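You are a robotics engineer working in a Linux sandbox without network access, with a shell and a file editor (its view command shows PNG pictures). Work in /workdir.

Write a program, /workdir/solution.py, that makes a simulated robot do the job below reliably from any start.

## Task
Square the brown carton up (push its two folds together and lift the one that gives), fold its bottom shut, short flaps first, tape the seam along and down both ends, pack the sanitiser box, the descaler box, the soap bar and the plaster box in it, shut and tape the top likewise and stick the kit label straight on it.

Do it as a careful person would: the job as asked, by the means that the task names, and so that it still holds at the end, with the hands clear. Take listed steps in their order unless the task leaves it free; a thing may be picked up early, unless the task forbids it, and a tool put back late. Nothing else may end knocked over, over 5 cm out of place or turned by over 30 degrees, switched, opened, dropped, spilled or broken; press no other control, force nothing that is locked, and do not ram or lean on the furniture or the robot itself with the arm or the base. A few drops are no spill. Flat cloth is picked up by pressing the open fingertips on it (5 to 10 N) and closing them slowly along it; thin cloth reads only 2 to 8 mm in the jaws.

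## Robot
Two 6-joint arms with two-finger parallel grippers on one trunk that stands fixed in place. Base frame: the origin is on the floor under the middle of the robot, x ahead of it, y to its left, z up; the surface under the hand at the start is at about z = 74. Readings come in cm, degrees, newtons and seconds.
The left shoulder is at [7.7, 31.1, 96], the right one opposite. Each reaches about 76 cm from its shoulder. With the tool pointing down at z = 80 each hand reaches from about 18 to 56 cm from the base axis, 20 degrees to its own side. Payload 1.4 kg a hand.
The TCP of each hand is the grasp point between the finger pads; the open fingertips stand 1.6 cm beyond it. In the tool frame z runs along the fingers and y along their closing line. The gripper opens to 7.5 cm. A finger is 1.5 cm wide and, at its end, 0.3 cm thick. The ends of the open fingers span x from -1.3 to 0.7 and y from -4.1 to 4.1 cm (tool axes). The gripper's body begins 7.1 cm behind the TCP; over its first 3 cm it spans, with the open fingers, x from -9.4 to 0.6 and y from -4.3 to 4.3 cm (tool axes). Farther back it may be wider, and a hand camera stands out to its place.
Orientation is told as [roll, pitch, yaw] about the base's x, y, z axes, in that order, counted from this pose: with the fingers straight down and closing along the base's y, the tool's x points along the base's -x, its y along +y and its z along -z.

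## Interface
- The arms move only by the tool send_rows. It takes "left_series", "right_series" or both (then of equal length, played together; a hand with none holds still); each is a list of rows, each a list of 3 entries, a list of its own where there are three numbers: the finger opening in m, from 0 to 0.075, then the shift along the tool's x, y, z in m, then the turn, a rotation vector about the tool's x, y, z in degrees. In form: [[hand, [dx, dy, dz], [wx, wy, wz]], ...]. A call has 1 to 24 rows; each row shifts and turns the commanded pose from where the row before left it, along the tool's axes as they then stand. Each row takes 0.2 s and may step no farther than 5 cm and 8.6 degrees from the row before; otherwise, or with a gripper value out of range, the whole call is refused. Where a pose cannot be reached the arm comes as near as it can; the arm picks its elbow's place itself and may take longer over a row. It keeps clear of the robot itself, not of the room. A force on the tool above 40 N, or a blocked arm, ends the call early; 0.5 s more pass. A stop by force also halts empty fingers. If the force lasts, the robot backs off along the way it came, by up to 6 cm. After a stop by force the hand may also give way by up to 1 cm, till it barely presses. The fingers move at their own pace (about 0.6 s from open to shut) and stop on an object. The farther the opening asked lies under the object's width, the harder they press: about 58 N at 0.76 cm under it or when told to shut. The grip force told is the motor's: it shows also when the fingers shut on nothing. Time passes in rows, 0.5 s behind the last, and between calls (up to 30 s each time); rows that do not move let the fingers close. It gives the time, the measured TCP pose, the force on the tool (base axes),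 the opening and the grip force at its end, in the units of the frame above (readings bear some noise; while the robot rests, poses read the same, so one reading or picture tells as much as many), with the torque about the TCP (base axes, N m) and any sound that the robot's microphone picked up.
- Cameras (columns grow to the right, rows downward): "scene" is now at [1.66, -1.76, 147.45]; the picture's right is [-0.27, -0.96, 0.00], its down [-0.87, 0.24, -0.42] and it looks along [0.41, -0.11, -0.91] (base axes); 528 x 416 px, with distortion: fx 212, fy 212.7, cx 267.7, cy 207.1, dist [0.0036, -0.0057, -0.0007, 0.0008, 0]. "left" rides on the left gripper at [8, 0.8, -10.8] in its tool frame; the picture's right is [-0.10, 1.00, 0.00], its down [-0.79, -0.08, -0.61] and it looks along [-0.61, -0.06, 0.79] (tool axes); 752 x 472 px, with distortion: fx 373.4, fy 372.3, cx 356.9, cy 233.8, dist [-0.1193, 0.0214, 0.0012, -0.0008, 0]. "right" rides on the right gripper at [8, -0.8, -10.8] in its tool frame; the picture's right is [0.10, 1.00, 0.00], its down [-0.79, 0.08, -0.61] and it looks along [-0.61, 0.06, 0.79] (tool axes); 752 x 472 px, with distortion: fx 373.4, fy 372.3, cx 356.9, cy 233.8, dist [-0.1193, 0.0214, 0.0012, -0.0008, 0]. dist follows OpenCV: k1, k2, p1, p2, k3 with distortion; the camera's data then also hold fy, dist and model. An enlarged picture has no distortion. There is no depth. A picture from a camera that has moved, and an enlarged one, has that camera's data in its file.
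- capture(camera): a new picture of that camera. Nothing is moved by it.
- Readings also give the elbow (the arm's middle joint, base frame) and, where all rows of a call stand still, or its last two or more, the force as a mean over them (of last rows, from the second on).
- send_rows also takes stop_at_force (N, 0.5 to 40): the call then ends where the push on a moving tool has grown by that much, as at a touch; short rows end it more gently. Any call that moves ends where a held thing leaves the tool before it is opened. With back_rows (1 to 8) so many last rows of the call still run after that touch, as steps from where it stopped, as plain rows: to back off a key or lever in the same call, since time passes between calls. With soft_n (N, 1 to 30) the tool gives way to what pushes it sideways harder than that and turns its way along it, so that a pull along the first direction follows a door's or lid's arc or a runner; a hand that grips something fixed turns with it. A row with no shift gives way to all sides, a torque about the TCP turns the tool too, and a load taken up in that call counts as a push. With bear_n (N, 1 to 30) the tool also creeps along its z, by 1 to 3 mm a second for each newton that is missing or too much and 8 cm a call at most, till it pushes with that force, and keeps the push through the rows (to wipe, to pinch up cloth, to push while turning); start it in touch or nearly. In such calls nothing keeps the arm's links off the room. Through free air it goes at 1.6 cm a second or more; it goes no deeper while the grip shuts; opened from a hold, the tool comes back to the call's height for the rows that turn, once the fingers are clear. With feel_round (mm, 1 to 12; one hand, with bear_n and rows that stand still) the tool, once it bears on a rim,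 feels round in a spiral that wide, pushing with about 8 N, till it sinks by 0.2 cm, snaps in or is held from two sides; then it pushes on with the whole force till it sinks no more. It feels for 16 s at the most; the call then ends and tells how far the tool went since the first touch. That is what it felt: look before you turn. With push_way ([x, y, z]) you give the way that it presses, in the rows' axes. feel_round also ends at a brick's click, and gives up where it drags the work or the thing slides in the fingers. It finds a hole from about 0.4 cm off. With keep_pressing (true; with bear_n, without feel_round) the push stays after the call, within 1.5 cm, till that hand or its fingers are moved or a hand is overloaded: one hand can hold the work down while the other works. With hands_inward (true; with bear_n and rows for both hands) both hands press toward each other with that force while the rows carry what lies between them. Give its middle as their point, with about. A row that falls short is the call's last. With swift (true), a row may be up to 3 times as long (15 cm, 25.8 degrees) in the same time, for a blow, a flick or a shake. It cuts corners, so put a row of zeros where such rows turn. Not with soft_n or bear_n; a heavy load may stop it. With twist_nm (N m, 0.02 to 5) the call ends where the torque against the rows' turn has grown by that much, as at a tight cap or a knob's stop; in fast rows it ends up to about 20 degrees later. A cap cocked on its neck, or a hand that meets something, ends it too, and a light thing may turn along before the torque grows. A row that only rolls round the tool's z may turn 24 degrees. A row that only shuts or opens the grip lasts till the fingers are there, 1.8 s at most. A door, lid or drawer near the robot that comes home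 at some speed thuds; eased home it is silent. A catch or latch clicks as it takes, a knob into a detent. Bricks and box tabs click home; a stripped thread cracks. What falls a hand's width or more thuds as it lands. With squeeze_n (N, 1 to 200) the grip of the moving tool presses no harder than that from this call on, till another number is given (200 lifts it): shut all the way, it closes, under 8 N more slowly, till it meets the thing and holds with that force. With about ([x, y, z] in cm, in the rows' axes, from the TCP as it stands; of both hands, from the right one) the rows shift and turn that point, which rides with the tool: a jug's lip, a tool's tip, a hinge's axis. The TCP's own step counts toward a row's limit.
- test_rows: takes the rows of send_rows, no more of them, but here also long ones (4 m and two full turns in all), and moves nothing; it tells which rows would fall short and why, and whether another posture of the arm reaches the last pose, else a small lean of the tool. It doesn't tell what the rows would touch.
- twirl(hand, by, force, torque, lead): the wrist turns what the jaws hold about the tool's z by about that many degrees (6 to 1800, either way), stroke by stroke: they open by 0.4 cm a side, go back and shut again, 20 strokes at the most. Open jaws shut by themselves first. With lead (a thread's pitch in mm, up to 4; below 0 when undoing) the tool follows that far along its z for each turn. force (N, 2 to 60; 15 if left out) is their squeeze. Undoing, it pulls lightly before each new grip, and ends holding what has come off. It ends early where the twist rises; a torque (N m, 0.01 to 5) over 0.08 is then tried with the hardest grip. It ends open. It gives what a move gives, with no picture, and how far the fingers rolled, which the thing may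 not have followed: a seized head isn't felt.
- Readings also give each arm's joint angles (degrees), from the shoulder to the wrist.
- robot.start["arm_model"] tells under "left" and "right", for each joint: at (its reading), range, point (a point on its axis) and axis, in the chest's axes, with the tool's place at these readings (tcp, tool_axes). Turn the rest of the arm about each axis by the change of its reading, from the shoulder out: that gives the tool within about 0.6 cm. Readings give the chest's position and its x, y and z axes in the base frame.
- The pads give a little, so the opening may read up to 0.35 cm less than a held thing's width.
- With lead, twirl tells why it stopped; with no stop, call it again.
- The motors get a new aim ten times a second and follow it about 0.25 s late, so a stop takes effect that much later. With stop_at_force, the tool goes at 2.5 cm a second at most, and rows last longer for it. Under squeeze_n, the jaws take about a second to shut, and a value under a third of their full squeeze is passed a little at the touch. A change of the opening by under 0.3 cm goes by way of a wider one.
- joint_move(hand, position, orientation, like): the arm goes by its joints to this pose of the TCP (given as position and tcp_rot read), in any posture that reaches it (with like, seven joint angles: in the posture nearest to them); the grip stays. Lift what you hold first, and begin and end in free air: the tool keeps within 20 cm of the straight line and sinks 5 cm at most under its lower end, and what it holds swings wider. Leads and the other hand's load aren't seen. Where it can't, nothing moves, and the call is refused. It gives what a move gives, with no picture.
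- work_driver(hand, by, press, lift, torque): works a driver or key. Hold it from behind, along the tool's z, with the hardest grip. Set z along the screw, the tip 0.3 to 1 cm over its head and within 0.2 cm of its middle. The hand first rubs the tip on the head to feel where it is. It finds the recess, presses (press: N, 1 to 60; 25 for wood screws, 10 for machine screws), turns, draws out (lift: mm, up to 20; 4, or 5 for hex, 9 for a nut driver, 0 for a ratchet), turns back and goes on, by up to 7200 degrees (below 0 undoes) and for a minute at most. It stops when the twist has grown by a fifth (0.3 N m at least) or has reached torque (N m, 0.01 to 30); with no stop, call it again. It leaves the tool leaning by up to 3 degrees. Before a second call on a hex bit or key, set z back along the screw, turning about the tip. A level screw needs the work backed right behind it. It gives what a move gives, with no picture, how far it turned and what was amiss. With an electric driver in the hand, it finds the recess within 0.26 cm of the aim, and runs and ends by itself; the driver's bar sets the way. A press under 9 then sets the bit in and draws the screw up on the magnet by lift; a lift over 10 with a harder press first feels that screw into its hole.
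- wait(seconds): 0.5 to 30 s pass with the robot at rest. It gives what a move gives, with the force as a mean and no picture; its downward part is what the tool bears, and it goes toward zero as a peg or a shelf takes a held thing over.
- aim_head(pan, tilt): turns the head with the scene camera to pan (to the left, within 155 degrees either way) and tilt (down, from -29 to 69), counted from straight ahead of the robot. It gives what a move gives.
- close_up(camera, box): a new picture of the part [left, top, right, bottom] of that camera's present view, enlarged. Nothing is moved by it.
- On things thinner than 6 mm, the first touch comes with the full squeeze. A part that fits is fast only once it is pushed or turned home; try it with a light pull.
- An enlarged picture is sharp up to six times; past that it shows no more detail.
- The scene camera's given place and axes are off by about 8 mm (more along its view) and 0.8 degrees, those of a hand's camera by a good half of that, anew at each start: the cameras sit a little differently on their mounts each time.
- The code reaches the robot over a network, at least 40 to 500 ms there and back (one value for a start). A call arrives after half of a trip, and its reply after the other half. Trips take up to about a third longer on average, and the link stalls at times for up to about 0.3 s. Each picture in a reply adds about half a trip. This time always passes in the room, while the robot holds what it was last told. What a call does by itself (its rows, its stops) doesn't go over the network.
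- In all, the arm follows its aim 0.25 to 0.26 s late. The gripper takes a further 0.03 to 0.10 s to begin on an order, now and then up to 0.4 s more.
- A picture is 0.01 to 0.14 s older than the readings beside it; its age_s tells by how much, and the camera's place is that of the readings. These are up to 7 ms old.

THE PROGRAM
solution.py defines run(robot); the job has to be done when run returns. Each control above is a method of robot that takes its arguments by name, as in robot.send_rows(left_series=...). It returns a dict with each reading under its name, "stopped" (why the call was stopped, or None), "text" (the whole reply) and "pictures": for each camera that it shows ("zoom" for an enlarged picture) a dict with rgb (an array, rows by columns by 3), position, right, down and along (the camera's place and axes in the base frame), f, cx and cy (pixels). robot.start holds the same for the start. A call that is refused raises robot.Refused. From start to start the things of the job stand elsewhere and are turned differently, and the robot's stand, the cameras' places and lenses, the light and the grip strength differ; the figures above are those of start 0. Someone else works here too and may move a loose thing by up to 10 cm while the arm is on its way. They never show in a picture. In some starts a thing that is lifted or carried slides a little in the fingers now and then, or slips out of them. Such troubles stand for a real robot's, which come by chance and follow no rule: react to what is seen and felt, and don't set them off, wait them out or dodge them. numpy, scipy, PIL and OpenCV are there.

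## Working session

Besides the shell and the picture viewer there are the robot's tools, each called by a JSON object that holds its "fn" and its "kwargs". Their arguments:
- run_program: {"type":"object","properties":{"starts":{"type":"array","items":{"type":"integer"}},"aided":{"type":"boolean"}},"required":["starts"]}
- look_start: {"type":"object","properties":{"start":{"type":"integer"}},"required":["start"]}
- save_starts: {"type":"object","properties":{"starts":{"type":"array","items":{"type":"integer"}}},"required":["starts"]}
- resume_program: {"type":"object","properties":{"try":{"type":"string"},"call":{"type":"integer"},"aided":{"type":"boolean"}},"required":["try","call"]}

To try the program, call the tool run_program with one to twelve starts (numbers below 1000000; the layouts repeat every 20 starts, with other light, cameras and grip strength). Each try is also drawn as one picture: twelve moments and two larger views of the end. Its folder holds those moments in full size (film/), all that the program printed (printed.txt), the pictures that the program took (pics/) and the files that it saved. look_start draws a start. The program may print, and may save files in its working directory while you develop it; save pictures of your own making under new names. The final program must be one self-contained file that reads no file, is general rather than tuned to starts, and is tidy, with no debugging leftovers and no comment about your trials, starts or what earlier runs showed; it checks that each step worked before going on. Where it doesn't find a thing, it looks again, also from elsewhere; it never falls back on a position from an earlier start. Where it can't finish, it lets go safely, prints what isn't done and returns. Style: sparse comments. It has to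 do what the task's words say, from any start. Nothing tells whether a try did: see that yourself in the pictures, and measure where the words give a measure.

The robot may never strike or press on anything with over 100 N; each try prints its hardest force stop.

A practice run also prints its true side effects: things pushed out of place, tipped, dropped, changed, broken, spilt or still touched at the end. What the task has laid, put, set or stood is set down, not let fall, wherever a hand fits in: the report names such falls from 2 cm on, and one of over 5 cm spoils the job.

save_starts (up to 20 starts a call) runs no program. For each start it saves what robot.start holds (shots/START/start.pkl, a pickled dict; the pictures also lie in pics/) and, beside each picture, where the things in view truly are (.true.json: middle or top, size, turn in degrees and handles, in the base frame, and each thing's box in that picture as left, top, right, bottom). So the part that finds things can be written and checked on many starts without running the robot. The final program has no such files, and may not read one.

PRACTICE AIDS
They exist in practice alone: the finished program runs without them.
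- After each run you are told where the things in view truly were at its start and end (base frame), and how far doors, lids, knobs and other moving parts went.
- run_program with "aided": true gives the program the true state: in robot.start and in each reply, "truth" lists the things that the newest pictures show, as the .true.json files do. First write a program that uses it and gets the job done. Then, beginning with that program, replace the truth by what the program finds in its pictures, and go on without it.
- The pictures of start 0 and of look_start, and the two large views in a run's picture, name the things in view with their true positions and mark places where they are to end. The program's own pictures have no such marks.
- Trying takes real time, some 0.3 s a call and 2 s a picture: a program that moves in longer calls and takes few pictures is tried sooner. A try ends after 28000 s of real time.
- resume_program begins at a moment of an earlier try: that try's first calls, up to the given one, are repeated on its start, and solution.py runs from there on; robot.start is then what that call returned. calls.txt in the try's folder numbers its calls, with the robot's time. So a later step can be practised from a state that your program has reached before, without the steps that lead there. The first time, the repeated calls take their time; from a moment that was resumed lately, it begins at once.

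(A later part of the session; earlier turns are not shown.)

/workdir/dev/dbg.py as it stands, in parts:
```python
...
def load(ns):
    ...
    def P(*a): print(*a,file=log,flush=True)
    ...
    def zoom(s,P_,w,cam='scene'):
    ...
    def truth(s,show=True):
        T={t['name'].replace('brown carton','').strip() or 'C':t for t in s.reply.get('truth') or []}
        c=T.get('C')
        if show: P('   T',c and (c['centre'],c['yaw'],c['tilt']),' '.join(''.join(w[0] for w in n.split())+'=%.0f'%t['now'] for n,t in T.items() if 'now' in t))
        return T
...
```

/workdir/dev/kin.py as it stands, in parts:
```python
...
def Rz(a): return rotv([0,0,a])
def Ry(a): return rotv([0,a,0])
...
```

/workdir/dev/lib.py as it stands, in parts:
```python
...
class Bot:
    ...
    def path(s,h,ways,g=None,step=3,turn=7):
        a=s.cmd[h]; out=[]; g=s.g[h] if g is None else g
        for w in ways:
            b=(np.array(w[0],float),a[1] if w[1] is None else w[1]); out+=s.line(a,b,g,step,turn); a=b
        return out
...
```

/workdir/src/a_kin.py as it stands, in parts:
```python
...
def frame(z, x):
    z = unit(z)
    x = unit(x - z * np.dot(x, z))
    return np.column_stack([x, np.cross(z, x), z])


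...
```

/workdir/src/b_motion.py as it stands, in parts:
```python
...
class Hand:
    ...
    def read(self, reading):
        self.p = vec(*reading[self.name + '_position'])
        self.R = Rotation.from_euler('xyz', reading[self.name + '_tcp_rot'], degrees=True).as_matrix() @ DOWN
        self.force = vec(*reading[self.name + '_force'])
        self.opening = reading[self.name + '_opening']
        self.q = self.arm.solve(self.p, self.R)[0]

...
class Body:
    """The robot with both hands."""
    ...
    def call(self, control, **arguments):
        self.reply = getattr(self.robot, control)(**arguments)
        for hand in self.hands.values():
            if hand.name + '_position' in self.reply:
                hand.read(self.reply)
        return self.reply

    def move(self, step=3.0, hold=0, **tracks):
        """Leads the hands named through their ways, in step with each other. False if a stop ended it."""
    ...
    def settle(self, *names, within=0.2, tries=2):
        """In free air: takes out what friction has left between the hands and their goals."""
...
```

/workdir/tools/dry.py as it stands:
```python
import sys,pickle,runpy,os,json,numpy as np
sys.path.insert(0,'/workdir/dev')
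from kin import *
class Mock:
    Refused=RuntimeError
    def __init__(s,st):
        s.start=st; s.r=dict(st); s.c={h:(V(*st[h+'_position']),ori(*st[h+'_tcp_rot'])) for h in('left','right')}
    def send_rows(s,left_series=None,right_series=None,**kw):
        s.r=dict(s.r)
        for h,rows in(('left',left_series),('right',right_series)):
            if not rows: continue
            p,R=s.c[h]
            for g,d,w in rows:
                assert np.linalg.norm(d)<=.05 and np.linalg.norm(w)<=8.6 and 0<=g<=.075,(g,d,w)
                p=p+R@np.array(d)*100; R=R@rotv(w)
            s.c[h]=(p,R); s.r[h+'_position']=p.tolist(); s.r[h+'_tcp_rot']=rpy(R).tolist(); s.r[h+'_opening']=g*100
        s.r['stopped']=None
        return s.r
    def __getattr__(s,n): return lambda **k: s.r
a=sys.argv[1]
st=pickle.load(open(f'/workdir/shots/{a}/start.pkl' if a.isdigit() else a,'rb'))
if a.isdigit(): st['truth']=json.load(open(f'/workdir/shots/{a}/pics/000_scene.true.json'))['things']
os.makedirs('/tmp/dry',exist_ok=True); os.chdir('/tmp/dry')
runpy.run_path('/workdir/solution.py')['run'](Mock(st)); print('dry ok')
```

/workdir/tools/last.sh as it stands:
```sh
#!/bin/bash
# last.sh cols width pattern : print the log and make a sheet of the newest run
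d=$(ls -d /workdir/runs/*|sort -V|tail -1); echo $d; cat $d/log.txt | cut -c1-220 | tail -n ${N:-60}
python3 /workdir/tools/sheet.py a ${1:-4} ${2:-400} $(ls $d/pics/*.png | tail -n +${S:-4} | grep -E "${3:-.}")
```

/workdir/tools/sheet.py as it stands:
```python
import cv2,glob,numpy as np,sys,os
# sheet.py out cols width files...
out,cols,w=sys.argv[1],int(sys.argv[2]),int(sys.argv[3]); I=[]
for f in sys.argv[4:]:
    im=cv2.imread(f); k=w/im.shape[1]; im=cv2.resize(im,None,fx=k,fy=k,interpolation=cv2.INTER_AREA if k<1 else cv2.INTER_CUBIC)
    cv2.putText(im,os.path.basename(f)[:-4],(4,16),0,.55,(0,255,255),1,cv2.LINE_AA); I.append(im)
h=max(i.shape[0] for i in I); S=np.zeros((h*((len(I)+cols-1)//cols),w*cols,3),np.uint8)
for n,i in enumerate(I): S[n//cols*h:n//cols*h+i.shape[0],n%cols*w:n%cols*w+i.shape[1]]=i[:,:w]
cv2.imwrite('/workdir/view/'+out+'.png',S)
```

```bash
cd /workdir; tools/last.sh 3 400
```

```text
/workdir/runs/019_start2
   T ([46.9, -7.4, 74.2], -81.0, 0) lbf=0 fbf=0 lw=2 bbf=0 bw=178 ltf=0 ftf=0 btf=0
L 4.3 [47.2 -7.3 80.5] err [-0.3  0.1  0.2] [-0.  0. -0.] F [-2.  3. -0.] o 7.49  
R 4.3 [ 34.8 -21.5  79.6] err [-0.4 -0.1 -0.4] [-0.  0.  0.] F [0. 1. 1.] o 0.01  
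L 5.3 [47.2 -7.3 80.5] err [-0.1  0.1 -0.3] [0. 0. 0.] F [-4.  4.  0.] o 7.49  
R 5.3 [ 34.8 -21.5  79.6] err [-0.4 -0.1 -0.3] [ 0.  0. -0.] F [-1.  0.  1.] o 0.01  
L 6.2 [47.2 -7.3 80.5] err [-0.1  0.1 -0.2] [0. 0. 0.] F [-2.  2. -0.] o 7.49  
R 6.2 [ 34.8 -21.5  79.6] err [-0.   0.1 -0.1] [ 0.  0. -0.] F [-1. -1. -1.] o 0.01  
L 8.0 [47.2 -7.3 76.5] err [-1.1  0.9  0.3] [2. 2. 0.] F [-2.  1. 20.] o 7.45  
R 8.0 [ 34.8 -21.5  75.6] err [-0.9 -0.1 -0.2] [-0.  2. -0.] F [-1. -0.  6.] o 0.01  
R 10.8 [ 36.4 -21.2  75.6] err [ 0.8 -0.1  0.1] [-0. -1. -1.] F [-6. -3.  1.] o 0.01  
   T ([47.2, -7.5, 74.2], -80.0, 0) lw=2 bbf=0 lbf=0 fbf=0 ltf=0 ftf=0 bw=178 btf=0
R 12.1 [ 36.4 -21.2  75.6] err [ 0.9 -0.1  0.1] [-0. -1. -1.] F [-4. -2.  0.] o 0.01  
   T ([47.2, -7.5, 74.2], -80.0, 0) lw=2 bbf=0 lbf=0 fbf=0 ltf=0 ftf=0 bw=178 btf=0
R 13.3 [ 36.4 -21.2  76.2] err [ 1.3 -0.2  0.1] [-1. -3. -1.] F [-4. -2. -2.] o 0.01  
   T ([47.5, -7.6, 74.2], -79.0, 0) lw=2 bbf=-4 lbf=0 fbf=0 ltf=0 ftf=0 bw=178 btf=0
R 14.2 [ 36.5 -21.2  76.9] err [ 1.3 -0.2 -0.1] [-1. -3. -1.] F [-3. -1. -3.] o 0.01  
   T ([47.5, -7.6, 74.2], -79.0, 0) lw=2 bbf=-6 lbf=0 fbf=0 ltf=0 ftf=0 bw=178 btf=0
R 15.4 [ 36.8 -21.1  78.1] err [3.1 0.3 0.9] [ 1. -6. -2.] F [ 0.  0. -2.] o 0.01  
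   T ([47.7, -7.7, 74.2], -79.0, 0) lw=2 bbf=-1 lbf=0 fbf=0 ltf=0 ftf=0 bw=178 btf=0
R 16.9 [ 37.7 -21.   79.8] err [1.5 0.1 0.3] [ 0. -3. -1.] F [-1.  0. -1.] o 0.01  
   T ([47.7, -7.7, 74.2], -79.0, 0) lw=2 bbf=-1 lbf=0 fbf=0 ltf=0 ftf=0 bw=178 btf=0
R 18.3 [ 39.  -20.8  81.3] err [ 0.2 -0.1  0.1] [-0. -0. -1.] F [-0. -1. -1.] o 0.01  
   T ([47.7, -7.7, 74.2], -79.0, 0) lw=2 bbf=-1 lbf=0 fbf=0 ltf=0 ftf=0 bw=178 btf=0
R 20.1 [ 41.2 -20.5  82.5] err [-0.  -0.1  0. ] [-0. -0. -1.] F [-2. -0.  1.] o 0.01  
   T ([47.7, -7.7, 74.2], -79.0, 0) lw=2 bbf=-1 lbf=0 fbf=0 ltf=0 ftf=0 bw=178 btf=0
R 21.1 [ 43.2 -20.1  80.6] err [-1.5 -0.3  1.5] [-0.  0. -1.] F [-2. -2.  1.] o 0.01  
   T ([47.7, -7.7, 74.2], -79.0, 0) lw=2 bbf=-1 lbf=0 fbf=0 ltf=0 ftf=0 bw=178 btf=0
R 23.2 [ 36.8 -21.2  78.6] err [-2.1 -0.5  1.4] [-0.  1. -1.] F [ 2.  1. -1.] o 0.01  
   T ([47.7, -7.7, 74.2], -79.0, 0) lw=2 lbf=0 fbf=0 ltf=0 bbf=-1 ftf=0 bw=178 btf=0
   T ([47.8, -7.7, 74.2], -79.0, 0) lw=2 lbf=0 fbf=0 bbf=-1 ltf=0 ftf=0 bw=178 btf=0
```

```bash
cd /workdir; cat > solution.py <<'EOF'
import sys
sys.path.insert(0,'/workdir/dev')
import dbg; dbg.load(globals())
def tip(p,R,F=ZERO,g=None): return Way(vec(*p)-1.6*R[:,2],R,vec(*F),ZERO,g)
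def run(robot):
    b=Body(robot)
    c=b.truth()['C']; S=Rz(c['yaw'])@X; A=Rz(90)@S; O=vec(*c['centre'][:2],74)-10*S
    at=lambda s,a,z=0: O+s*S+a*A+z*Z
    Zm=lambda: b.zoom(at(17,0,5),85)
    RL=Rz(-25)@Ry(-35)@DOWN
    RR=lambda l: frame(A*sin(l)-Z*cos(l),-S)
    b.move(left=[tip(at(-5,0,18),RL,g=7.5),tip(at(11,3,5),RL)],right=[tip(at(22,-8,18),Rz(-45)@Ry(-15)@DOWN,g=0),tip(at(23,-14,4),RR(3),g=0)],hold=2)
    b.settle(LEFT,RIGHT)
    b.move(left=tip(at(11,3,1),RL,(0,0,-12)),right=tip(at(23,-14,0),RR(3),(0,0,-1)),step=1)
    b.move(right=[tip(at(23,-12.4),RR(3),-Z),tip(at(23,-12.2),RR(3),2*A-Z)],step=.5); b.truth()
    b.move(right=[tip(at(23,-12.2,0),RR(27),4*A)],step=1); b.truth(); Zm()
    for a in (5,10,20,35,50,70):
        b.move(right=tip(at(23,-5-7.2*cos(a),7.2*sin(a)),RR(27),4*max(0,1-a/90)*A+2*Z),step=.5); b.truth()
        if a in(20,50): Zm()
    b.move(right=tip(at(23,-5.5,5),RR(27)),step=.5); b.truth(); Zm()
    P(b.reply['text'])
    b.move(right=tip(at(23,-12,3),RR(27)),step=1); b.truth()
    b.call('wait',seconds=3); b.truth(); Zm()
EOF
python3 tools/dry.py 2
```

```text
dry ok
```

{"fn": "run_program", "kwargs": {"starts": [2], "aided": true}}

```text
start 2: the program ran to its end; ended at 30 s after 20 calls; force stops 0; side effects: kit carton left is still touched; picture: runs/020_start2/film.png
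truly, at the start (base frame, cm): brown carton middle [46.9, -7.4, 74.2], turned -81.0 degrees; sanitiser box middle [36.3, 16.4, 76.6], turned 75.0 degrees; brown carton inside top [42.5, -8.2, 81.3], turned -81.0 degrees; descaler box middle [38.9, 28.1, 76.3], turned 80.0 degrees; soap bar middle [44.5, 14.5, 76.1], turned 75.0 degrees; plaster box middle [47.1, 26.3, 76.2], turned 80.0 degrees; kit label middle [57.5, 16.2, 81.5], turned -77.0 degrees; brown carton left bottom flap middle [38.2, -5.8, 74.8], turned to 0.0 degrees (shut 90.0, open 0.0); brown carton front bottom flap middle [38.4, -8.9, 74.2], turned to 0.0 degrees (shut 90.0, open 0.0); brown carton left wall middle [46.4, -4.5, 74.8], turned to 2.0 degrees (shut 90.0, open 0.0); brown carton back bottom flap middle [40.7, -22.7, 75.1], turned to 0.0 degrees (shut 90.0, open 0.0); brown carton back wall middle [49.2, -21.2, 75.1], turned to 178.0 degrees (shut 90.0, open 0.0); brown carton left top flap middle [54.5, -3.1, 74.8], turned to 0.0 degrees (shut 90.0, open 0.0); stores board middle [41.7, 21.3, 74.4], turned 77.0 degrees; brown carton front top flap middle [55.4, -6.0, 74.2], turned to 0.0 degrees (shut 90.0, open 0.0); brown carton back top flap middle [57.7, -19.8, 75.1], turned to 0.0 degrees (shut 90.0, open 0.0)
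truly, at the end (base frame, cm): brown carton middle [47.5, -8.1, 74.2], turned -80.0 degrees; sanitiser box middle [36.3, 16.4, 76.6], turned 75.0 degrees; brown carton inside top [43.1, -8.9, 81.3], turned -80.0 degrees; descaler box middle [38.9, 28.1, 76.3], turned 80.0 degrees; soap bar middle [44.5, 14.5, 76.1], turned 75.0 degrees; plaster box middle [47.1, 26.3, 76.2], turned 80.0 degrees; kit label middle [57.5, 16.2, 81.5], turned -77.0 degrees; brown carton left wall middle [47.0, -5.1, 74.8], turned to 2.0 degrees (shut 90.0, open 0.0); brown carton back bottom flap middle [41.5, -23.4, 75.1], turned to -0.2 degrees (shut 90.0, open 0.0); brown carton left top flap middle [55.1, -3.7, 74.8], turned to 0.0 degrees (shut 90.0, open 0.0); brown carton front top flap middle [56.0, -6.6, 74.2], turned to 0.1 degrees (shut 90.0, open 0.0); brown carton right bottom flap middle [42.4, -26.3, 74.4], turned to -0.0 degrees (shut 90.0, open 0.0); brown carton left bottom flap middle [38.8, -6.6, 74.8], turned to 0.0 degrees (shut 90.0, open 0.0); brown carton front bottom flap middle [39.0, -9.7, 74.2], turned to 0.1 degrees (shut 90.0, open 0.0); brown carton back wall middle [50.0, -21.9, 75.0], turned to 178.0 degrees (shut 90.0, open 0.0); brown carton back top flap middle [58.5, -20.3, 75.0], turned to 0.0 degrees (shut 90.0, open 0.0)
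truly, parts that move: brown carton left bottom flap turns from 90 (shut) to 0 (open) degrees: 0 at the start, 0 to 0 on the way, 0 at the end; brown carton front bottom flap turns from 90 (shut) to 0 (open) degrees: 0 at the start, 0 to 0.1 on the way, 0.1 at the end; brown carton left wall turns from 90 (shut) to 0 (open) degrees: 2 at the start, 2 to 2 on the way, 2 at the end; brown carton back bottom flap turns from 90 (shut) to 0 (open) degrees: 0 at the start, -8.7 to 0.1 on the way, -0.2 at the end; brown carton back wall turns from 90 (shut) to 0 (open) degrees: 178 at the start, 178 to 178 on the way, 178 at the end; brown carton left top flap turns from 90 (shut) to 0 (open) degrees: 0 at the start, 0 to 0 on the way, 0 at the end; brown carton front top flap turns from 90 (shut) to 0 (open) degrees: 0 at the start, 0 to 0.1 on the way, 0.1 at the end; brown carton back top flap turns from 90 (shut) to 0 (open) degrees: 0 at the start, 0 to 0 on the way, 0 at the end
```

```bash
cd /workdir; tools/last.sh 3 400
```

```text
/workdir/runs/020_start2
   T ([46.9, -7.4, 74.2], -81.0, 0) lbf=0 fbf=0 lw=2 bbf=0 bw=178 ltf=0 ftf=0 btf=0
L 4.3 [49.2 -7.5 80.3] err [-0.2  0.2  0.2] [-0. -0. -0.] F [-2.  2.  0.] o 7.49  
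R 4.3 [ 35.  -22.4  79.6] err [-0.4 -0.2 -0.4] [ 0.  1. -0.] F [0. 1. 1.] o 0.01  
L 5.3 [49.2 -7.5 80.3] err [ 0.2 -0.2  0.3] [-0. -0.  0.] F [-3.  4.  0.] o 7.49  
R 5.3 [ 35.  -22.4  79.6] err [-0.4 -0.1 -0.3] [ 0.  1. -0.] F [-1.  0. -0.] o 0.01  
L 6.2 [49.2 -7.5 80.3] err [-0.   0.1 -0.1] [0. 0. 0.] F [-4.  3. -0.] o 7.49  
R 6.2 [ 35.  -22.4  79.6] err [ 0.   0.  -0.1] [ 0. -0. -0.] F [-1. -1. -1.] o 0.01  
L 8.4 [49.2 -7.5 76.3] err [-1.4  1.1  0.2] [ 2.  3. -0.] F [-4.  6. 24.] o 7.46  
R 8.4 [ 35.  -22.4  75.6] err [-0.4 -0.  -0.2] [ 0.  1. -0.] F [-0.  0.  0.] o 0.01  
R 10.5 [ 36.8 -22.2  75.6] err [ 0.1 -0.  -0. ] [ 0.  0. -0.] F [-4. -1.  1.] o 0.01  
   T ([46.9, -7.5, 74.2], -81.0, 0) lw=2 bbf=0 ltf=0 ftf=0 lbf=0 fbf=0 bw=178 btf=0
R 13.7 [ 36.2 -22.3  75.4] err [ 0.7 -0.2  0.4] [-0. -2. -1.] F [-1. -1. -1.] o 0.01  
   T ([47.0, -7.6, 74.2], -80.0, 0) lw=2 bbf=-4 ltf=0 ftf=0 lbf=0 fbf=0 bw=178 btf=0
R 15.0 [ 36.2 -22.3  76.1] err [ 0.9 -0.3  0.4] [-0. -2. -1.] F [-1. -0. -5.] o 0.01  
   T ([47.1, -7.7, 74.2], -80.0, 0) lw=2 bbf=-9 rbf=-0 ltf=0 ftf=0 lbf=0 fbf=0 bw=178 btf=0
R 15.9 [ 36.3 -22.2  76.7] err [ 0.8 -0.3  0.4] [-0. -2. -1.] F [-2. -0. -3.] o 0.01  
   T ([47.3, -7.8, 74.2], -80.0, 0) lw=2 bbf=-4 rbf=-0 ltf=0 ftf=0 lbf=0 fbf=0 bw=178 btf=0
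R 17.3 [ 36.6 -22.2  77.9] err [3.2 0.2 2.2] [ 1. -8. -0.] F [-0.  1. -2.] o 0.01  
   T ([47.4, -8.0, 74.2], -80.0, 0) lw=2 bbf=-0 ltf=0 rbf=-0 ftf=0 lbf=0 fbf=0 bw=178 btf=0
R 18.9 [ 37.5 -22.1  79.6] err [2.7 0.2 1.9] [ 1. -7. -0.] F [-1. -0. -2.] o 0.01  
   T ([47.4, -8.0, 74.2], -80.0, 0) lw=2 bbf=-0 ltf=0 ftf=0 lbf=0 fbf=0 bw=178 btf=0
R 20.3 [ 38.7 -21.9  80.9] err [2.2 0.3 1.6] [ 1. -5. -0.] F [ 0.  0. -2.] o 0.01  
   T ([47.4, -8.0, 74.2], -80.0, 0) lw=2 ltf=0 ftf=0 bbf=-0 lbf=0 fbf=0 bw=178 btf=0
R 22.1 [ 40.8 -21.5  82.2] err [1.6 0.2 1.2] [ 1. -4. -0.] F [-2. -1.  1.] o 0.01  
   T ([47.4, -8.0, 74.2], -80.0, 0) lw=2 ltf=0 ftf=0 bbf=-0 lbf=0 fbf=0 bw=178 btf=0
R 23.9 [ 42.8 -21.2  80.4] err [ 0.1 -0.   0.1] [ 1. -0. -0.] F [-3.  0.  0.] o 0.01  
   T ([47.5, -8.1, 74.2], -80.0, 0) lw=2 bbf=-0 ltf=0 ftf=0 bw=178 lbf=0 fbf=0 btf=0
3.11 times; it has an f, cx and cy of its own
R 26.1 [ 36.4 -22.2  78.4] err [-0.6  0.1 -0.3] [0. 1. 0.] F [ 1.  2. -2.] o 0.01  
   T ([47.5, -8.1, 74.2], -80.0, 0) lw=2 bbf=-0 ltf=0 ftf=0 lbf=0 fbf=0 bw=178 btf=0
   T ([47.5, -8.1, 74.2], -80.0, 0) lw=2 bbf=-0 ltf=0 ftf=0 lbf=0 fbf=0 bw=178 btf=0
```

```bash
cd /workdir; cat > solution.py <<'EOF'
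import sys
sys.path.insert(0,'/workdir/dev')
import dbg; dbg.load(globals())
def tip(p,R,F=ZERO,g=None,off=ZERO): return Way(vec(*p)-R@(1.6*Z+off),R,vec(*F),np.cross(R@(1.6*Z+off),F),g)
def run(robot):
    b=Body(robot)
    c=b.truth()['C']; S=Rz(c['yaw'])@X; A=Rz(90)@S; O=vec(*c['centre'][:2],74)-10*S
    at=lambda s,a,z=0: O+s*S+a*A+z*Z
    Zm=lambda: b.zoom(at(17,-8,3),55)
    d=Rz(20)@S
    RL=frame(d*sin(58)-Z*cos(58),Rz(-90)@d)
    low=Y*3.9*(-1 if RL[2,1]>0 else 1)+.3*X
    RR=frame(-Z+.1*S,-S)
    L=lambda s,a,z,F=ZERO: tip(at(s,a,z),RL,F,off=low)
    b.move(left=[tip(at(-5,0,18),Rz(-30)@Ry(-30)@DOWN,g=7.5),L(11,-11.3,5)],right=[tip(at(28,-4,18),Rz(-45)@Ry(-15)@DOWN,g=7.5),tip(at(35.5,-5,4),RR)],hold=2)
    b.settle(LEFT,RIGHT)
    b.move(left=L(11,-11.3,.8,-1*Z),right=tip(at(35.5,-5,0),RR,-3*Z),step=1); b.truth(); Zm()
    b.move(right=tip(at(34.3,-5,0),RR,-4*Z),step=1)
    for s in (13,14.5,16,17.5):
        b.move(left=L(s,-11.3+(s-11)*.36,.5,-2*Z+1.5*d),step=.5); b.truth(); Zm()
    P(b.reply['text'])
    b.move(left=L(17.5,-9,.5,-2*Z+4*d),step=.5); b.truth(); Zm()
EOF
python3 tools/dry.py 2
```

```text
dry ok
```

{"fn": "run_program", "kwargs": {"starts": [2], "aided": true}}

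```text
start 2: the program ran to its end; ended at 18 s after 16 calls; force stops 0; side effects: kit carton left bottom is still touched; kit carton back bottom is still touched; kit carton back is still touched; kit gun is still touched; picture: runs/021_start2/film.png
truly, at the start (base frame, cm): brown carton middle [46.9, -7.4, 74.2], turned -81.0 degrees; sanitiser box middle [36.3, 16.4, 76.6], turned 75.0 degrees; brown carton inside top [42.5, -8.2, 81.3], turned -81.0 degrees; descaler box middle [38.9, 28.1, 76.3], turned 80.0 degrees; soap bar middle [44.5, 14.5, 76.1], turned 75.0 degrees; plaster box middle [47.1, 26.3, 76.2], turned 80.0 degrees; kit label middle [57.5, 16.2, 81.5], turned -77.0 degrees; brown carton left bottom flap middle [38.2, -5.8, 74.8], turned to 0.0 degrees (shut 90.0, open 0.0); brown carton front bottom flap middle [38.4, -8.9, 74.2], turned to 0.0 degrees (shut 90.0, open 0.0); brown carton left wall middle [46.4, -4.5, 74.8], turned to 2.0 degrees (shut 90.0, open 0.0); brown carton back bottom flap middle [40.7, -22.7, 75.1], turned to 0.0 degrees (shut 90.0, open 0.0); brown carton back wall middle [49.2, -21.2, 75.1], turned to 178.0 degrees (shut 90.0, open 0.0); brown carton left top flap middle [54.5, -3.1, 74.8], turned to 0.0 degrees (shut 90.0, open 0.0); stores board middle [41.7, 21.3, 74.4], turned 77.0 degrees; brown carton front top flap middle [55.4, -6.0, 74.2], turned to 0.0 degrees (shut 90.0, open 0.0); brown carton back top flap middle [57.7, -19.8, 75.1], turned to 0.0 degrees (shut 90.0, open 0.0)
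truly, at the end (base frame, cm): brown carton middle [48.5, -9.3, 74.2], turned -81.0 degrees; sanitiser box middle [36.3, 16.4, 76.6], turned 75.0 degrees; brown carton inside top [44.1, -10.0, 81.3], turned -81.0 degrees; descaler box middle [38.9, 28.1, 76.3], turned 80.0 degrees; soap bar middle [44.5, 14.5, 76.1], turned 75.0 degrees; plaster box middle [47.1, 26.3, 76.2], turned 80.0 degrees; kit label middle [57.5, 16.2, 81.5], turned -77.0 degrees; brown carton front bottom flap middle [39.9, -10.7, 74.2], turned to -0.0 degrees (shut 90.0, open 0.0); brown carton left bottom flap middle [39.8, -7.7, 74.8], turned to 0.5 degrees (shut 90.0, open 0.0); brown carton back bottom flap middle [42.3, -24.5, 75.0], turned to 0.4 degrees (shut 90.0, open 0.0); red tape gun middle [47.4, -44.5, 76.9], turned 7.0 degrees; brown carton back wall middle [50.8, -23.1, 75.1], turned to 178.0 degrees (shut 90.0, open 0.0); brown carton left wall middle [48.0, -6.3, 74.8], turned to 2.0 degrees (shut 90.0, open 0.0); brown carton back top flap middle [59.3, -21.7, 75.1], turned to 0.0 degrees (shut 90.0, open 0.0); brown carton front top flap middle [57.0, -7.9, 74.2], turned to 0.0 degrees (shut 90.0, open 0.0); brown carton left top flap middle [56.1, -5.0, 74.8], turned to 0.0 degrees (shut 90.0, open 0.0)
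truly, parts that move: brown carton left bottom flap turns from 90 (shut) to 0 (open) degrees: 0 at the start, 0 to 0.5 on the way, 0.5 at the end; brown carton front bottom flap turns from 90 (shut) to 0 (open) degrees: 0 at the start, 0 to 0 on the way, -0 at the end; brown carton left wall turns from 90 (shut) to 0 (open) degrees: 2 at the start, 2 to 2 on the way, 2 at the end; brown carton back bottom flap turns from 90 (shut) to 0 (open) degrees: 0 at the start, 0 to 0.4 on the way, 0.4 at the end; brown carton back wall turns from 90 (shut) to 0 (open) degrees: 178 at the start, 178 to 178 on the way, 178 at the end; brown carton left top flap turns from 90 (shut) to 0 (open) degrees: 0 at the start, 0 to 0 on the way, 0 at the end; brown carton front top flap turns from 90 (shut) to 0 (open) degrees: 0 at the start, 0 to 0 on the way, 0 at the end; brown carton back top flap turns from 90 (shut) to 0 (open) degrees: 0 at the start, 0 to 0 on the way, 0 at the end
```

```bash
cd /workdir; tools/last.sh 3 500
```

```text
/workdir/runs/021_start2
   T ([46.9, -7.4, 74.2], -81.0, 0) lbf=0 fbf=0 lw=2 bbf=0 bw=178 ltf=0 ftf=0 btf=0
L 5.5 [ 36.5 -10.6  83.2] err [-0.2  0.3 -0.5] [ 1.  0. -0.] F [ 1. -0.  1.] o 7.49  
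R 5.5 [ 45.9 -33.2  79.6] err [-0.1 -0.  -0.1] [ 0. -0.  0.] F [-0.  1.  1.] o 7.47  
L 6.5 [ 36.5 -10.6  83.2] err [-0.2  0.2 -0.5] [0. 1. 0.] F [-0.  0.  1.] o 7.49  
L 7.4 [ 36.5 -10.6  83.2] err [-0.1  0.2 -0.5] [0. 0. 0.] F [-0.  1. -1.] o 7.49  
L 9.1 [ 36.5 -10.6  79. ] err [ 0.2 -0.2  0.4] [-1. -0.  0.] F [-2.  2.  2.] o 7.48  
R 9.1 [ 45.9 -33.2  75.6] err [-0.7  0.1 -0.2] [ 0.  1. -0.] F [-2.  0.  6.] o 7.46  
   T ([47.0, -7.6, 74.2], -80.0, 0) fbf=-0 lbf=0 bbf=0 lw=2 bw=178 btf=0 ltf=0 ftf=0
R 10.1 [ 45.7 -32.   75.6] err [-0.5 -0.8 -0.1] [-0.  1. -1.] F [-0. -3.  5.] o 7.47  
L 11.7 [ 37.5 -12.5  78.7] err [ 0.4 -0.2  0.8] [-1. -0.  0.] F [-2.  2.  4.] o 7.48  
   T ([47.1, -7.7, 74.2], -80.0, 0) fbf=-0 lbf=0 bbf=0 bw=178 lw=2 btf=0 ftf=0 ltf=0
L 13.2 [ 38.3 -13.9  78.7] err [ 0.5 -0.1  0.7] [-1. -1.  1.] F [-2.  4.  4.] o 7.48  
   T ([47.1, -7.7, 74.2], -80.0, 0) fbf=-0 lbf=0 bbf=0 bw=178 lw=2 btf=0 ftf=0 ltf=0
L 14.6 [ 39.1 -15.3  78.7] err [0.2 0.6 0.6] [0. 1. 0.] F [-7. 13. 11.] o 7.48  
   T ([47.6, -8.3, 74.2], -80.0, 0) fbf=-0 lbf=0 bbf=0 bw=178 lw=2 btf=0 ftf=0 ltf=0
L 16.1 [ 39.8 -16.7  78.7] err [0.3 1.  0.7] [1. 1. 0.] F [-8. 16. 12.] o 7.48  
   T ([48.5, -9.3, 74.2], -81.0, 0) fbf=-0 lbf=0 bbf=0 bw=178 lw=2 btf=0 ftf=0 ltf=0
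4.81 times; it has an f, cx and cy of its own
L 17.4 [ 39.8 -16.7  78.7] err [0.4 0.9 0.7] [0. 1. 0.] F [-7. 15. 11.] o 7.48  
   T ([48.5, -9.3, 74.2], -81.0, 0) fbf=-0 lbf=0 bbf=0 bw=178 lw=2 btf=0 ftf=0 ltf=0
```

View /workdir/view/a.png

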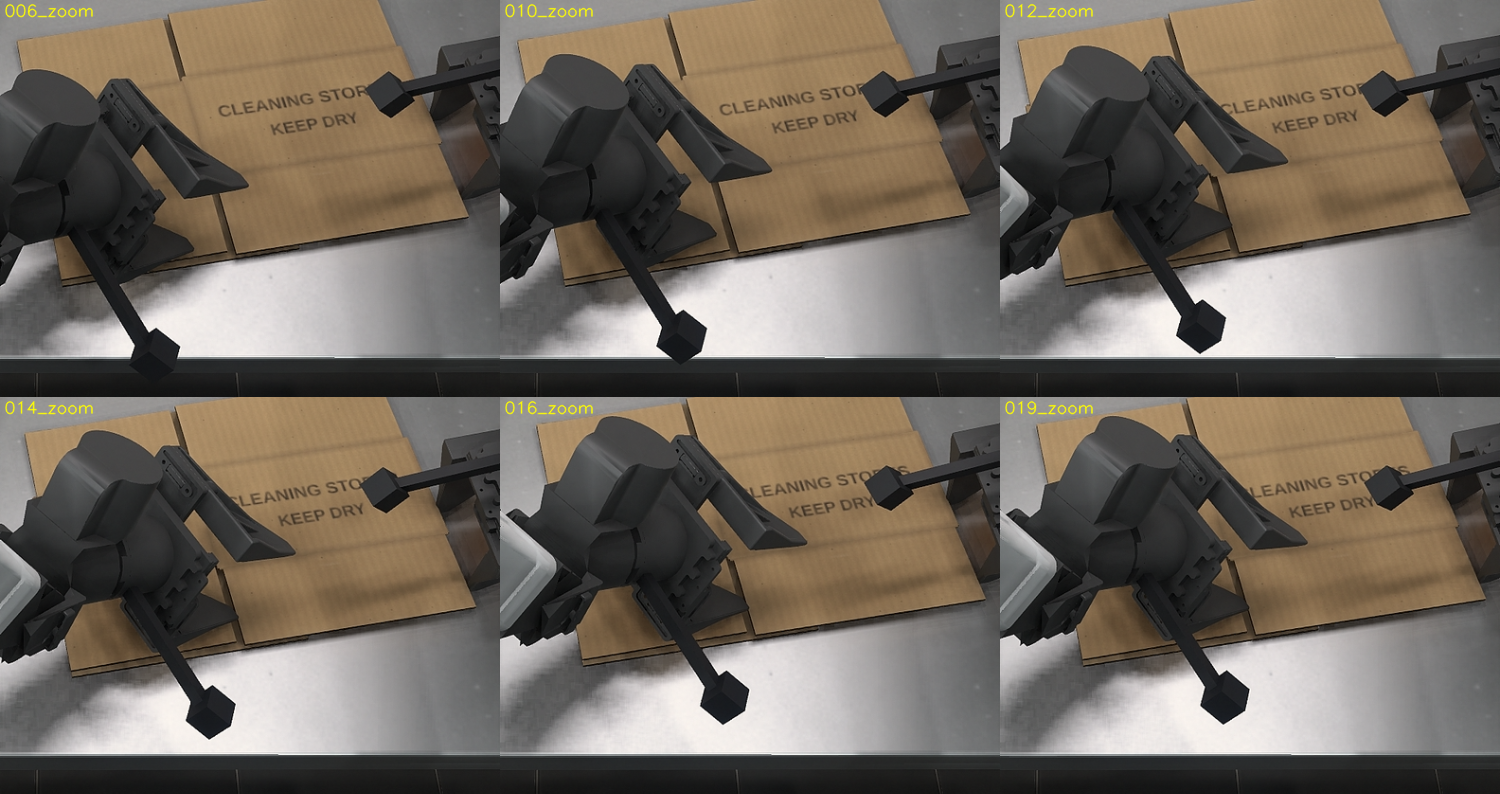

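```bash
cd /workdir; python3 - <<'EOF'
s=open('solution.py').read()
a=s.index("    b.move(right=tip(at(34.3")
s=s[:a]+'''    b.move(right=tip(at(34.3,-5,0),RR,-4*Z),step=1)
    for f in (2,4,6,8):
        b.move(left=L(12.3,-11.2,.8,-f*Z),step=.5); P(f,b.truth(False)['left bottom flap'])
    for s in (13.5,14.5,15.5,16.5,17.5):
        b.move(left=L(s,-11.3+(s-12)*.36,.5,-7*Z+3*d),step=.5); b.truth(); Zm()
    b.move(left=L(17.5,-9,.5,-7*Z+6*d),step=.5); b.truth(); Zm()
'''
s=s.replace("RR=frame(-Z+.1*S,-S)","RR=frame(-Z+.2*S,-S)")
open('solution.py','w').write(s)
EOF
python3 tools/dry.py 2 2>&1 | tail -1
```

```text
dry ok
```

{"fn": "run_program", "kwargs": {"starts": [2], "aided": true}}

```text
start 2: the program ran to its end; ended at 23 s after 22 calls; force stops 0; side effects: kit carton left bottom is still touched; kit carton back bottom is still touched; kit carton back is still touched; picture: runs/022_start2/film.png
truly, at the start (base frame, cm): brown carton middle [46.9, -7.4, 74.2], turned -81.0 degrees; sanitiser box middle [36.3, 16.4, 76.6], turned 75.0 degrees; brown carton inside top [42.5, -8.2, 81.3], turned -81.0 degrees; descaler box middle [38.9, 28.1, 76.3], turned 80.0 degrees; soap bar middle [44.5, 14.5, 76.1], turned 75.0 degrees; plaster box middle [47.1, 26.3, 76.2], turned 80.0 degrees; kit label middle [57.5, 16.2, 81.5], turned -77.0 degrees; brown carton left bottom flap middle [38.2, -5.8, 74.8], turned to 0.0 degrees (shut 90.0, open 0.0); brown carton front bottom flap middle [38.4, -8.9, 74.2], turned to 0.0 degrees (shut 90.0, open 0.0); brown carton left wall middle [46.4, -4.5, 74.8], turned to 2.0 degrees (shut 90.0, open 0.0); brown carton back bottom flap middle [40.7, -22.7, 75.1], turned to 0.0 degrees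 (shut 90.0, open 0.0); brown carton back wall middle [49.2, -21.2, 75.1], turned to 178.0 degrees (shut 90.0, open 0.0); brown carton left top flap middle [54.5, -3.1, 74.8], turned to 0.0 degrees (shut 90.0, open 0.0); stores board middle [41.7, 21.3, 74.4], turned 77.0 degrees; brown carton front top flap middle [55.4, -6.0, 74.2], turned to 0.0 degrees (shut 90.0, open 0.0); brown carton back top flap middle [57.7, -19.8, 75.1], turned to 0.0 degrees (shut 90.0, open 0.0)
truly, at the end (base frame, cm): brown carton middle [48.7, -9.7, 74.2], turned -81.0 degrees; sanitiser box middle [36.3, 16.4, 76.6], turned 75.0 degrees; brown carton inside top [44.3, -10.5, 81.3], turned -81.0 degrees; descaler box middle [38.9, 28.1, 76.3], turned 80.0 degrees; soap bar middle [44.5, 14.5, 76.1], turned 75.0 degrees; plaster box middle [47.1, 26.3, 76.2], turned 80.0 degrees; kit label middle [57.5, 16.2, 81.5], turned -77.0 degrees; brown carton front bottom flap middle [40.2, -11.1, 74.2], turned to -0.0 degrees (shut 90.0, open 0.0); brown carton left bottom flap middle [40.0, -8.1, 74.8], turned to 0.5 degrees (shut 90.0, open 0.0); red tape gun middle [47.4, -44.4, 76.9], turned 8.0 degrees; brown carton back bottom flap middle [42.4, -24.9, 75.0], turned to 0.5 degrees (shut 90.0, open 0.0); brown carton back wall middle [51.0, -23.5, 75.0], turned to 178.0 degrees (shut 90.0, open 0.0); brown carton left wall middle [48.2, -6.8, 74.8], turned to 2.0 degrees (shut 90.0, open 0.0); brown carton back top flap middle [59.5, -22.1, 75.1], turned to 0.0 degrees (shut 90.0, open 0.0); brown carton front top flap middle [57.2, -8.3, 74.2], turned to 0.0 degrees (shut 90.0, open 0.0); brown carton left top flap middle [56.3, -5.4, 74.8], turned to 0.0 degrees (shut 90.0, open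 0.0)
truly, parts that move: brown carton left bottom flap turns from 90 (shut) to 0 (open) degrees: 0 at the start, 0 to 0.5 on the way, 0.5 at the end; brown carton front bottom flap turns from 90 (shut) to 0 (open) degrees: 0 at the start, 0 to 0 on the way, -0 at the end; brown carton left wall turns from 90 (shut) to 0 (open) degrees: 2 at the start, 2 to 2 on the way, 2 at the end; brown carton back bottom flap turns from 90 (shut) to 0 (open) degrees: 0 at the start, 0 to 0.5 on the way, 0.5 at the end; brown carton back wall turns from 90 (shut) to 0 (open) degrees: 178 at the start, 178 to 178 on the way, 178 at the end; brown carton left top flap turns from 90 (shut) to 0 (open) degrees: 0 at the start, 0 to 0 on the way, 0 at the end; brown carton front top flap turns from 90 (shut) to 0 (open) degrees: 0 at the start, 0 to 0 on the way, 0 at the end; brown carton back top flap turns from 90 (shut) to 0 (open) degrees: 0 at the start, 0 to 0 on the way, 0 at the end
```

```bash
cd /workdir; tools/last.sh 3 500 | sed 's/.name.*.now./now/'
```

```text
/workdir/runs/022_start2
   T ([46.9, -7.4, 74.2], -81.0, 0) lbf=0 fbf=0 lw=2 bbf=0 bw=178 ltf=0 ftf=0 btf=0
L 5.5 [ 36.5 -10.6  83.2] err [-0.1  0.3 -0.5] [ 1.  1. -0.] F [ 1. -0.  1.] o 7.49  
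R 5.5 [ 45.9 -33.1  79.6] err [-0.1 -0.  -0.2] [ 0.  0. -0.] F [-0.  1.  1.] o 7.47  
L 6.5 [ 36.5 -10.6  83.2] err [ 0.   0.1 -0.3] [0. 0. 0.] F [ 1. -0.  1.] o 7.49  
R 6.5 [ 45.9 -33.1  79.6] err [-0.1 -0.  -0.2] [ 0.  0. -0.] F [-2.  0.  1.] o 7.47  
L 7.5 [ 36.5 -10.6  83.2] err [ 0.   0.  -0.1] [-0. -0.  0.] F [ 1. -1.  1.] o 7.49  
R 7.5 [ 45.9 -33.1  79.6] err [-0.1 -0.  -0.2] [ 0.  0. -0.] F [-1. -0.  1.] o 7.47  
L 9.1 [ 36.5 -10.6  79. ] err [ 0.1 -0.2  0.4] [-1. -0.  0.] F [-1.  1.  3.] o 7.48  
R 9.1 [ 45.9 -33.1  75.6] err [-0.7  0.1 -0.1] [ 0.  1. -0.] F [-1. -0.  7.] o 7.46  
   T ([47.0, -7.6, 74.2], -80.0, 0) fbf=-0 lbf=0 bbf=0 bw=178 lw=2 btf=0 ltf=0 ftf=0
R 10.1 [ 45.7 -31.9  75.6] err [-0.5 -0.8 -0. ] [-1.  1. -1.] F [-1. -3.  7.] o 7.5  
L 11.3 [ 36.8 -11.9  79. ] err [0.3 0.  0.4] [-1. -0.  0.] F [-2.  2.  4.] o 7.48  
2 {now: 0.5, 'shut_open': [90.0, 0.0]}
L 12.5 [ 36.8 -11.9  79. ] err [ 0.2 -0.   0.3] [-0. -0.  0.] F [-2.  4.  6.] o 7.47  
4 {now: 0.5, 'shut_open': [90.0, 0.0]}
L 13.7 [ 36.8 -11.9  79. ] err [0.2 0.  0.2] [-0. -0.  0.] F [-1.  4.  8.] o 7.44  
6 {now: 0.5, 'shut_open': [90.0, 0.0]}
L 14.8 [ 36.8 -11.9  79. ] err [0.2 0.  0.1] [ 0. -0.  0.] F [-2.  6. 12.] o 7.43  
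8 {now: 0.5, 'shut_open': [90.0, 0.0]}
L 16.2 [ 37.4 -13.   78.7] err [ 0.3 -0.1  0.5] [-0. -0.  0.] F [-4.  6. 10.] o 7.45  
   T ([47.1, -7.7, 74.2], -80.0, 0) fbf=-0 lbf=0 bbf=0 bw=178 lw=2 btf=0 ftf=0 ltf=0
L 17.5 [ 37.9 -13.9  78.7] err [ 0.4 -0.1  0.6] [-1. -1.  0.] F [-3.  4.  9.] o 7.45  
   T ([47.1, -7.8, 74.2], -80.0, 0) fbf=-0 lbf=0 bbf=0 bw=178 lw=2 btf=0 ftf=0 ltf=0
L 18.8 [ 38.5 -14.9  78.7] err [0.  0.5 0.5] [0. 0. 0.] F [-7. 14. 16.] o 7.44  
   T ([47.2, -7.9, 74.2], -80.0, 0) fbf=-0 lbf=0 bbf=0 bw=178 lw=2 btf=0 ftf=0 ltf=0
L 20.0 [ 39.  -15.8  78.7] err [0.2 0.6 0.5] [0. 1. 0.] F [-7. 14. 16.] o 7.44  
   T ([47.9, -8.7, 74.2], -80.0, 0) fbf=-0 lbf=0 bbf=0 bw=178 lw=2 btf=0 ftf=0 ltf=0
L 21.3 [ 39.5 -16.7  78.7] err [0.2 0.9 0.5] [ 0.  1. -0.] F [-7. 13. 17.] o 7.44  
   T ([48.5, -9.5, 74.2], -80.0, 0) fbf=-0 lbf=0 bbf=0 bw=178 lw=2 btf=0 ftf=0 ltf=0
L 22.8 [ 39.8 -16.7  78.7] err [0.2 0.6 0.6] [ 0.  1. -0.] F [-9. 13. 14.] o 7.47  
   T ([48.7, -9.7, 74.2], -81.0, 0) fbf=-0 lbf=0 bbf=0 bw=178 lw=2 btf=0 ftf=0 ltf=0
```

```bash
cd /workdir; cat > solution.py <<'EOF'
import sys
sys.path.insert(0,'/workdir/dev')
import dbg; dbg.load(globals())
def tip(p,R,F=ZERO,g=None,off=ZERO): return Way(vec(*p)-R@(1.6*Z+off),R,vec(*F),np.cross(R@(1.6*Z+off),F),g)
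def run(robot):
    b=Body(robot)
    c=b.truth()['C']; S=Rz(c['yaw'])@X; A=Rz(90)@S; O=vec(*c['centre'][:2],74)-10*S
    at=lambda s,a,z=0: O+s*S+a*A+z*Z
    Zm=lambda: b.zoom(at(20,-8,3),65)
    RL=Rz(-25)@Ry(-35)@DOWN
    d=Rz(25)@A
    RR=frame(d*sin(52)-Z*cos(52),Rz(90)@d)
    R=lambda s,a,z,F=ZERO,g=None: tip(at(s,a,z),RR,F,g,off=.4*X)
    b.move(left=[tip(at(-5,0,18),RL,g=7.5),tip(at(11,3,5),RL)],right=[tip(at(22,-4,18),Rz(-45)@Ry(-25)@DOWN,g=0),R(22.5,-13.7,4)],hold=2)
    b.settle(LEFT,RIGHT)
    b.move(left=tip(at(11,3,1),RL,(0,0,-6)),right=R(22.5,-13.7,.2,-1*Z),step=1); Zm()
    for a,z,f in ((-12.6,.2,-1),(-11.9,.2,0),(-11.6,.5,0),(-11.2,.8,0),(-10.5,.8,0),(-9.5,.8,0),(-8,.8,-1)):
        b.move(right=R(22.5,a,z,f*Z),step=.4); b.truth()
    Zm()
    for g in (2,4,6,7.5):
        b.move(right=R(22.5,-8-g*.1,.8+g*.4,-Z,g),hold=3); b.truth()
    Zm()
    b.move(right=R(22.5,-8,.8,-Z,0),hold=3); b.truth()
    b.move(right=R(22.5,-15,2),step=1); b.truth()
    b.call('wait',seconds=3); b.truth(); Zm()
EOF
python3 tools/dry.py 2 2>&1 | tail -1
```

```text
dry ok
```

{"fn": "run_program", "kwargs": {"starts": [2], "aided": true}}

```text
start 2: the program ran to its end; ended at 29 s after 22 calls; force stops 0; side effects: kit carton left is still touched; picture: runs/023_start2/film.png
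truly, at the start (base frame, cm): brown carton middle [46.9, -7.4, 74.2], turned -81.0 degrees; sanitiser box middle [36.3, 16.4, 76.6], turned 75.0 degrees; brown carton inside top [42.5, -8.2, 81.3], turned -81.0 degrees; descaler box middle [38.9, 28.1, 76.3], turned 80.0 degrees; soap bar middle [44.5, 14.5, 76.1], turned 75.0 degrees; plaster box middle [47.1, 26.3, 76.2], turned 80.0 degrees; kit label middle [57.5, 16.2, 81.5], turned -77.0 degrees; brown carton left bottom flap middle [38.2, -5.8, 74.8], turned to 0.0 degrees (shut 90.0, open 0.0); brown carton front bottom flap middle [38.4, -8.9, 74.2], turned to 0.0 degrees (shut 90.0, open 0.0); brown carton left wall middle [46.4, -4.5, 74.8], turned to 2.0 degrees (shut 90.0, open 0.0); brown carton back bottom flap middle [40.7, -22.7, 75.1], turned to 0.0 degrees (shut 90.0, open 0.0); brown carton back wall middle [49.2, -21.2, 75.1], turned to 178.0 degrees (shut 90.0, open 0.0); brown carton left top flap middle [54.5, -3.1, 74.8], turned to 0.0 degrees (shut 90.0, open 0.0); stores board middle [41.7, 21.3, 74.4], turned 77.0 degrees; brown carton front top flap middle [55.4, -6.0, 74.2], turned to 0.0 degrees (shut 90.0, open 0.0); brown carton back top flap middle [57.7, -19.8, 75.1], turned to 0.0 degrees (shut 90.0, open 0.0)
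truly, at the end (base frame, cm): brown carton middle [49.6, -7.0, 74.2], turned -76.0 degrees; sanitiser box middle [36.3, 16.4, 76.6], turned 75.0 degrees; brown carton inside top [45.3, -8.1, 81.3], turned -76.0 degrees; descaler box middle [38.9, 28.1, 76.3], turned 80.0 degrees; soap bar middle [44.5, 14.5, 76.1], turned 75.0 degrees; plaster box middle [47.1, 26.3, 76.2], turned 80.0 degrees; kit label middle [57.5, 16.2, 81.5], turned -77.0 degrees; brown carton left wall middle [48.9, -4.1, 74.8], turned to 2.0 degrees (shut 90.0, open 0.0); brown carton left top flap middle [56.9, -2.1, 74.8], turned to -0.1 degrees (shut 90.0, open 0.0); brown carton front top flap middle [58.0, -4.9, 74.2], turned to 0.4 degrees (shut 90.0, open 0.0); brown carton left bottom flap middle [40.9, -6.1, 74.8], turned to 0.0 degrees (shut 90.0, open 0.0); brown carton front bottom flap middle [41.3, -9.1, 74.2], turned to 0.1 degrees (shut 90.0, open 0.0); brown carton back bottom flap middle [44.7, -22.7, 75.0], turned to 0.5 degrees (shut 90.0, open 0.0); brown carton right bottom flap middle [45.8, -25.5, 74.4], turned to -0.1 degrees (shut 90.0, open 0.0); brown carton back wall middle [53.0, -20.6, 75.0], turned to 178.0 degrees (shut 90.0, open 0.0); brown carton back top flap middle [61.4, -18.5, 75.0], turned to 0.0 degrees (shut 90.0, open 0.0)
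truly, parts that move: brown carton left bottom flap turns from 90 (shut) to 0 (open) degrees: 0 at the start, 0 to 0 on the way, 0 at the end; brown carton front bottom flap turns from 90 (shut) to 0 (open) degrees: 0 at the start, 0 to 0.1 on the way, 0.1 at the end; brown carton left wall turns from 90 (shut) to 0 (open) degrees: 2 at the start, 2 to 2 on the way, 2 at the end; brown carton back bottom flap turns from 90 (shut) to 0 (open) degrees: 0 at the start, -0.6 to 0.6 on the way, 0.5 at the end; brown carton back wall turns from 90 (shut) to 0 (open) degrees: 178 at the start, 178 to 178 on the way, 178 at the end; brown carton left top flap turns from 90 (shut) to 0 (open) degrees: 0 at the start, -0.1 to 0 on the way, -0.1 at the end; brown carton front top flap turns from 90 (shut) to 0 (open) degrees: 0 at the start, 0 to 0.5 on the way, 0.4 at the end; brown carton back top flap turns from 90 (shut) to 0 (open) degrees: 0 at the start, 0 to 0 on the way, 0 at the end
```

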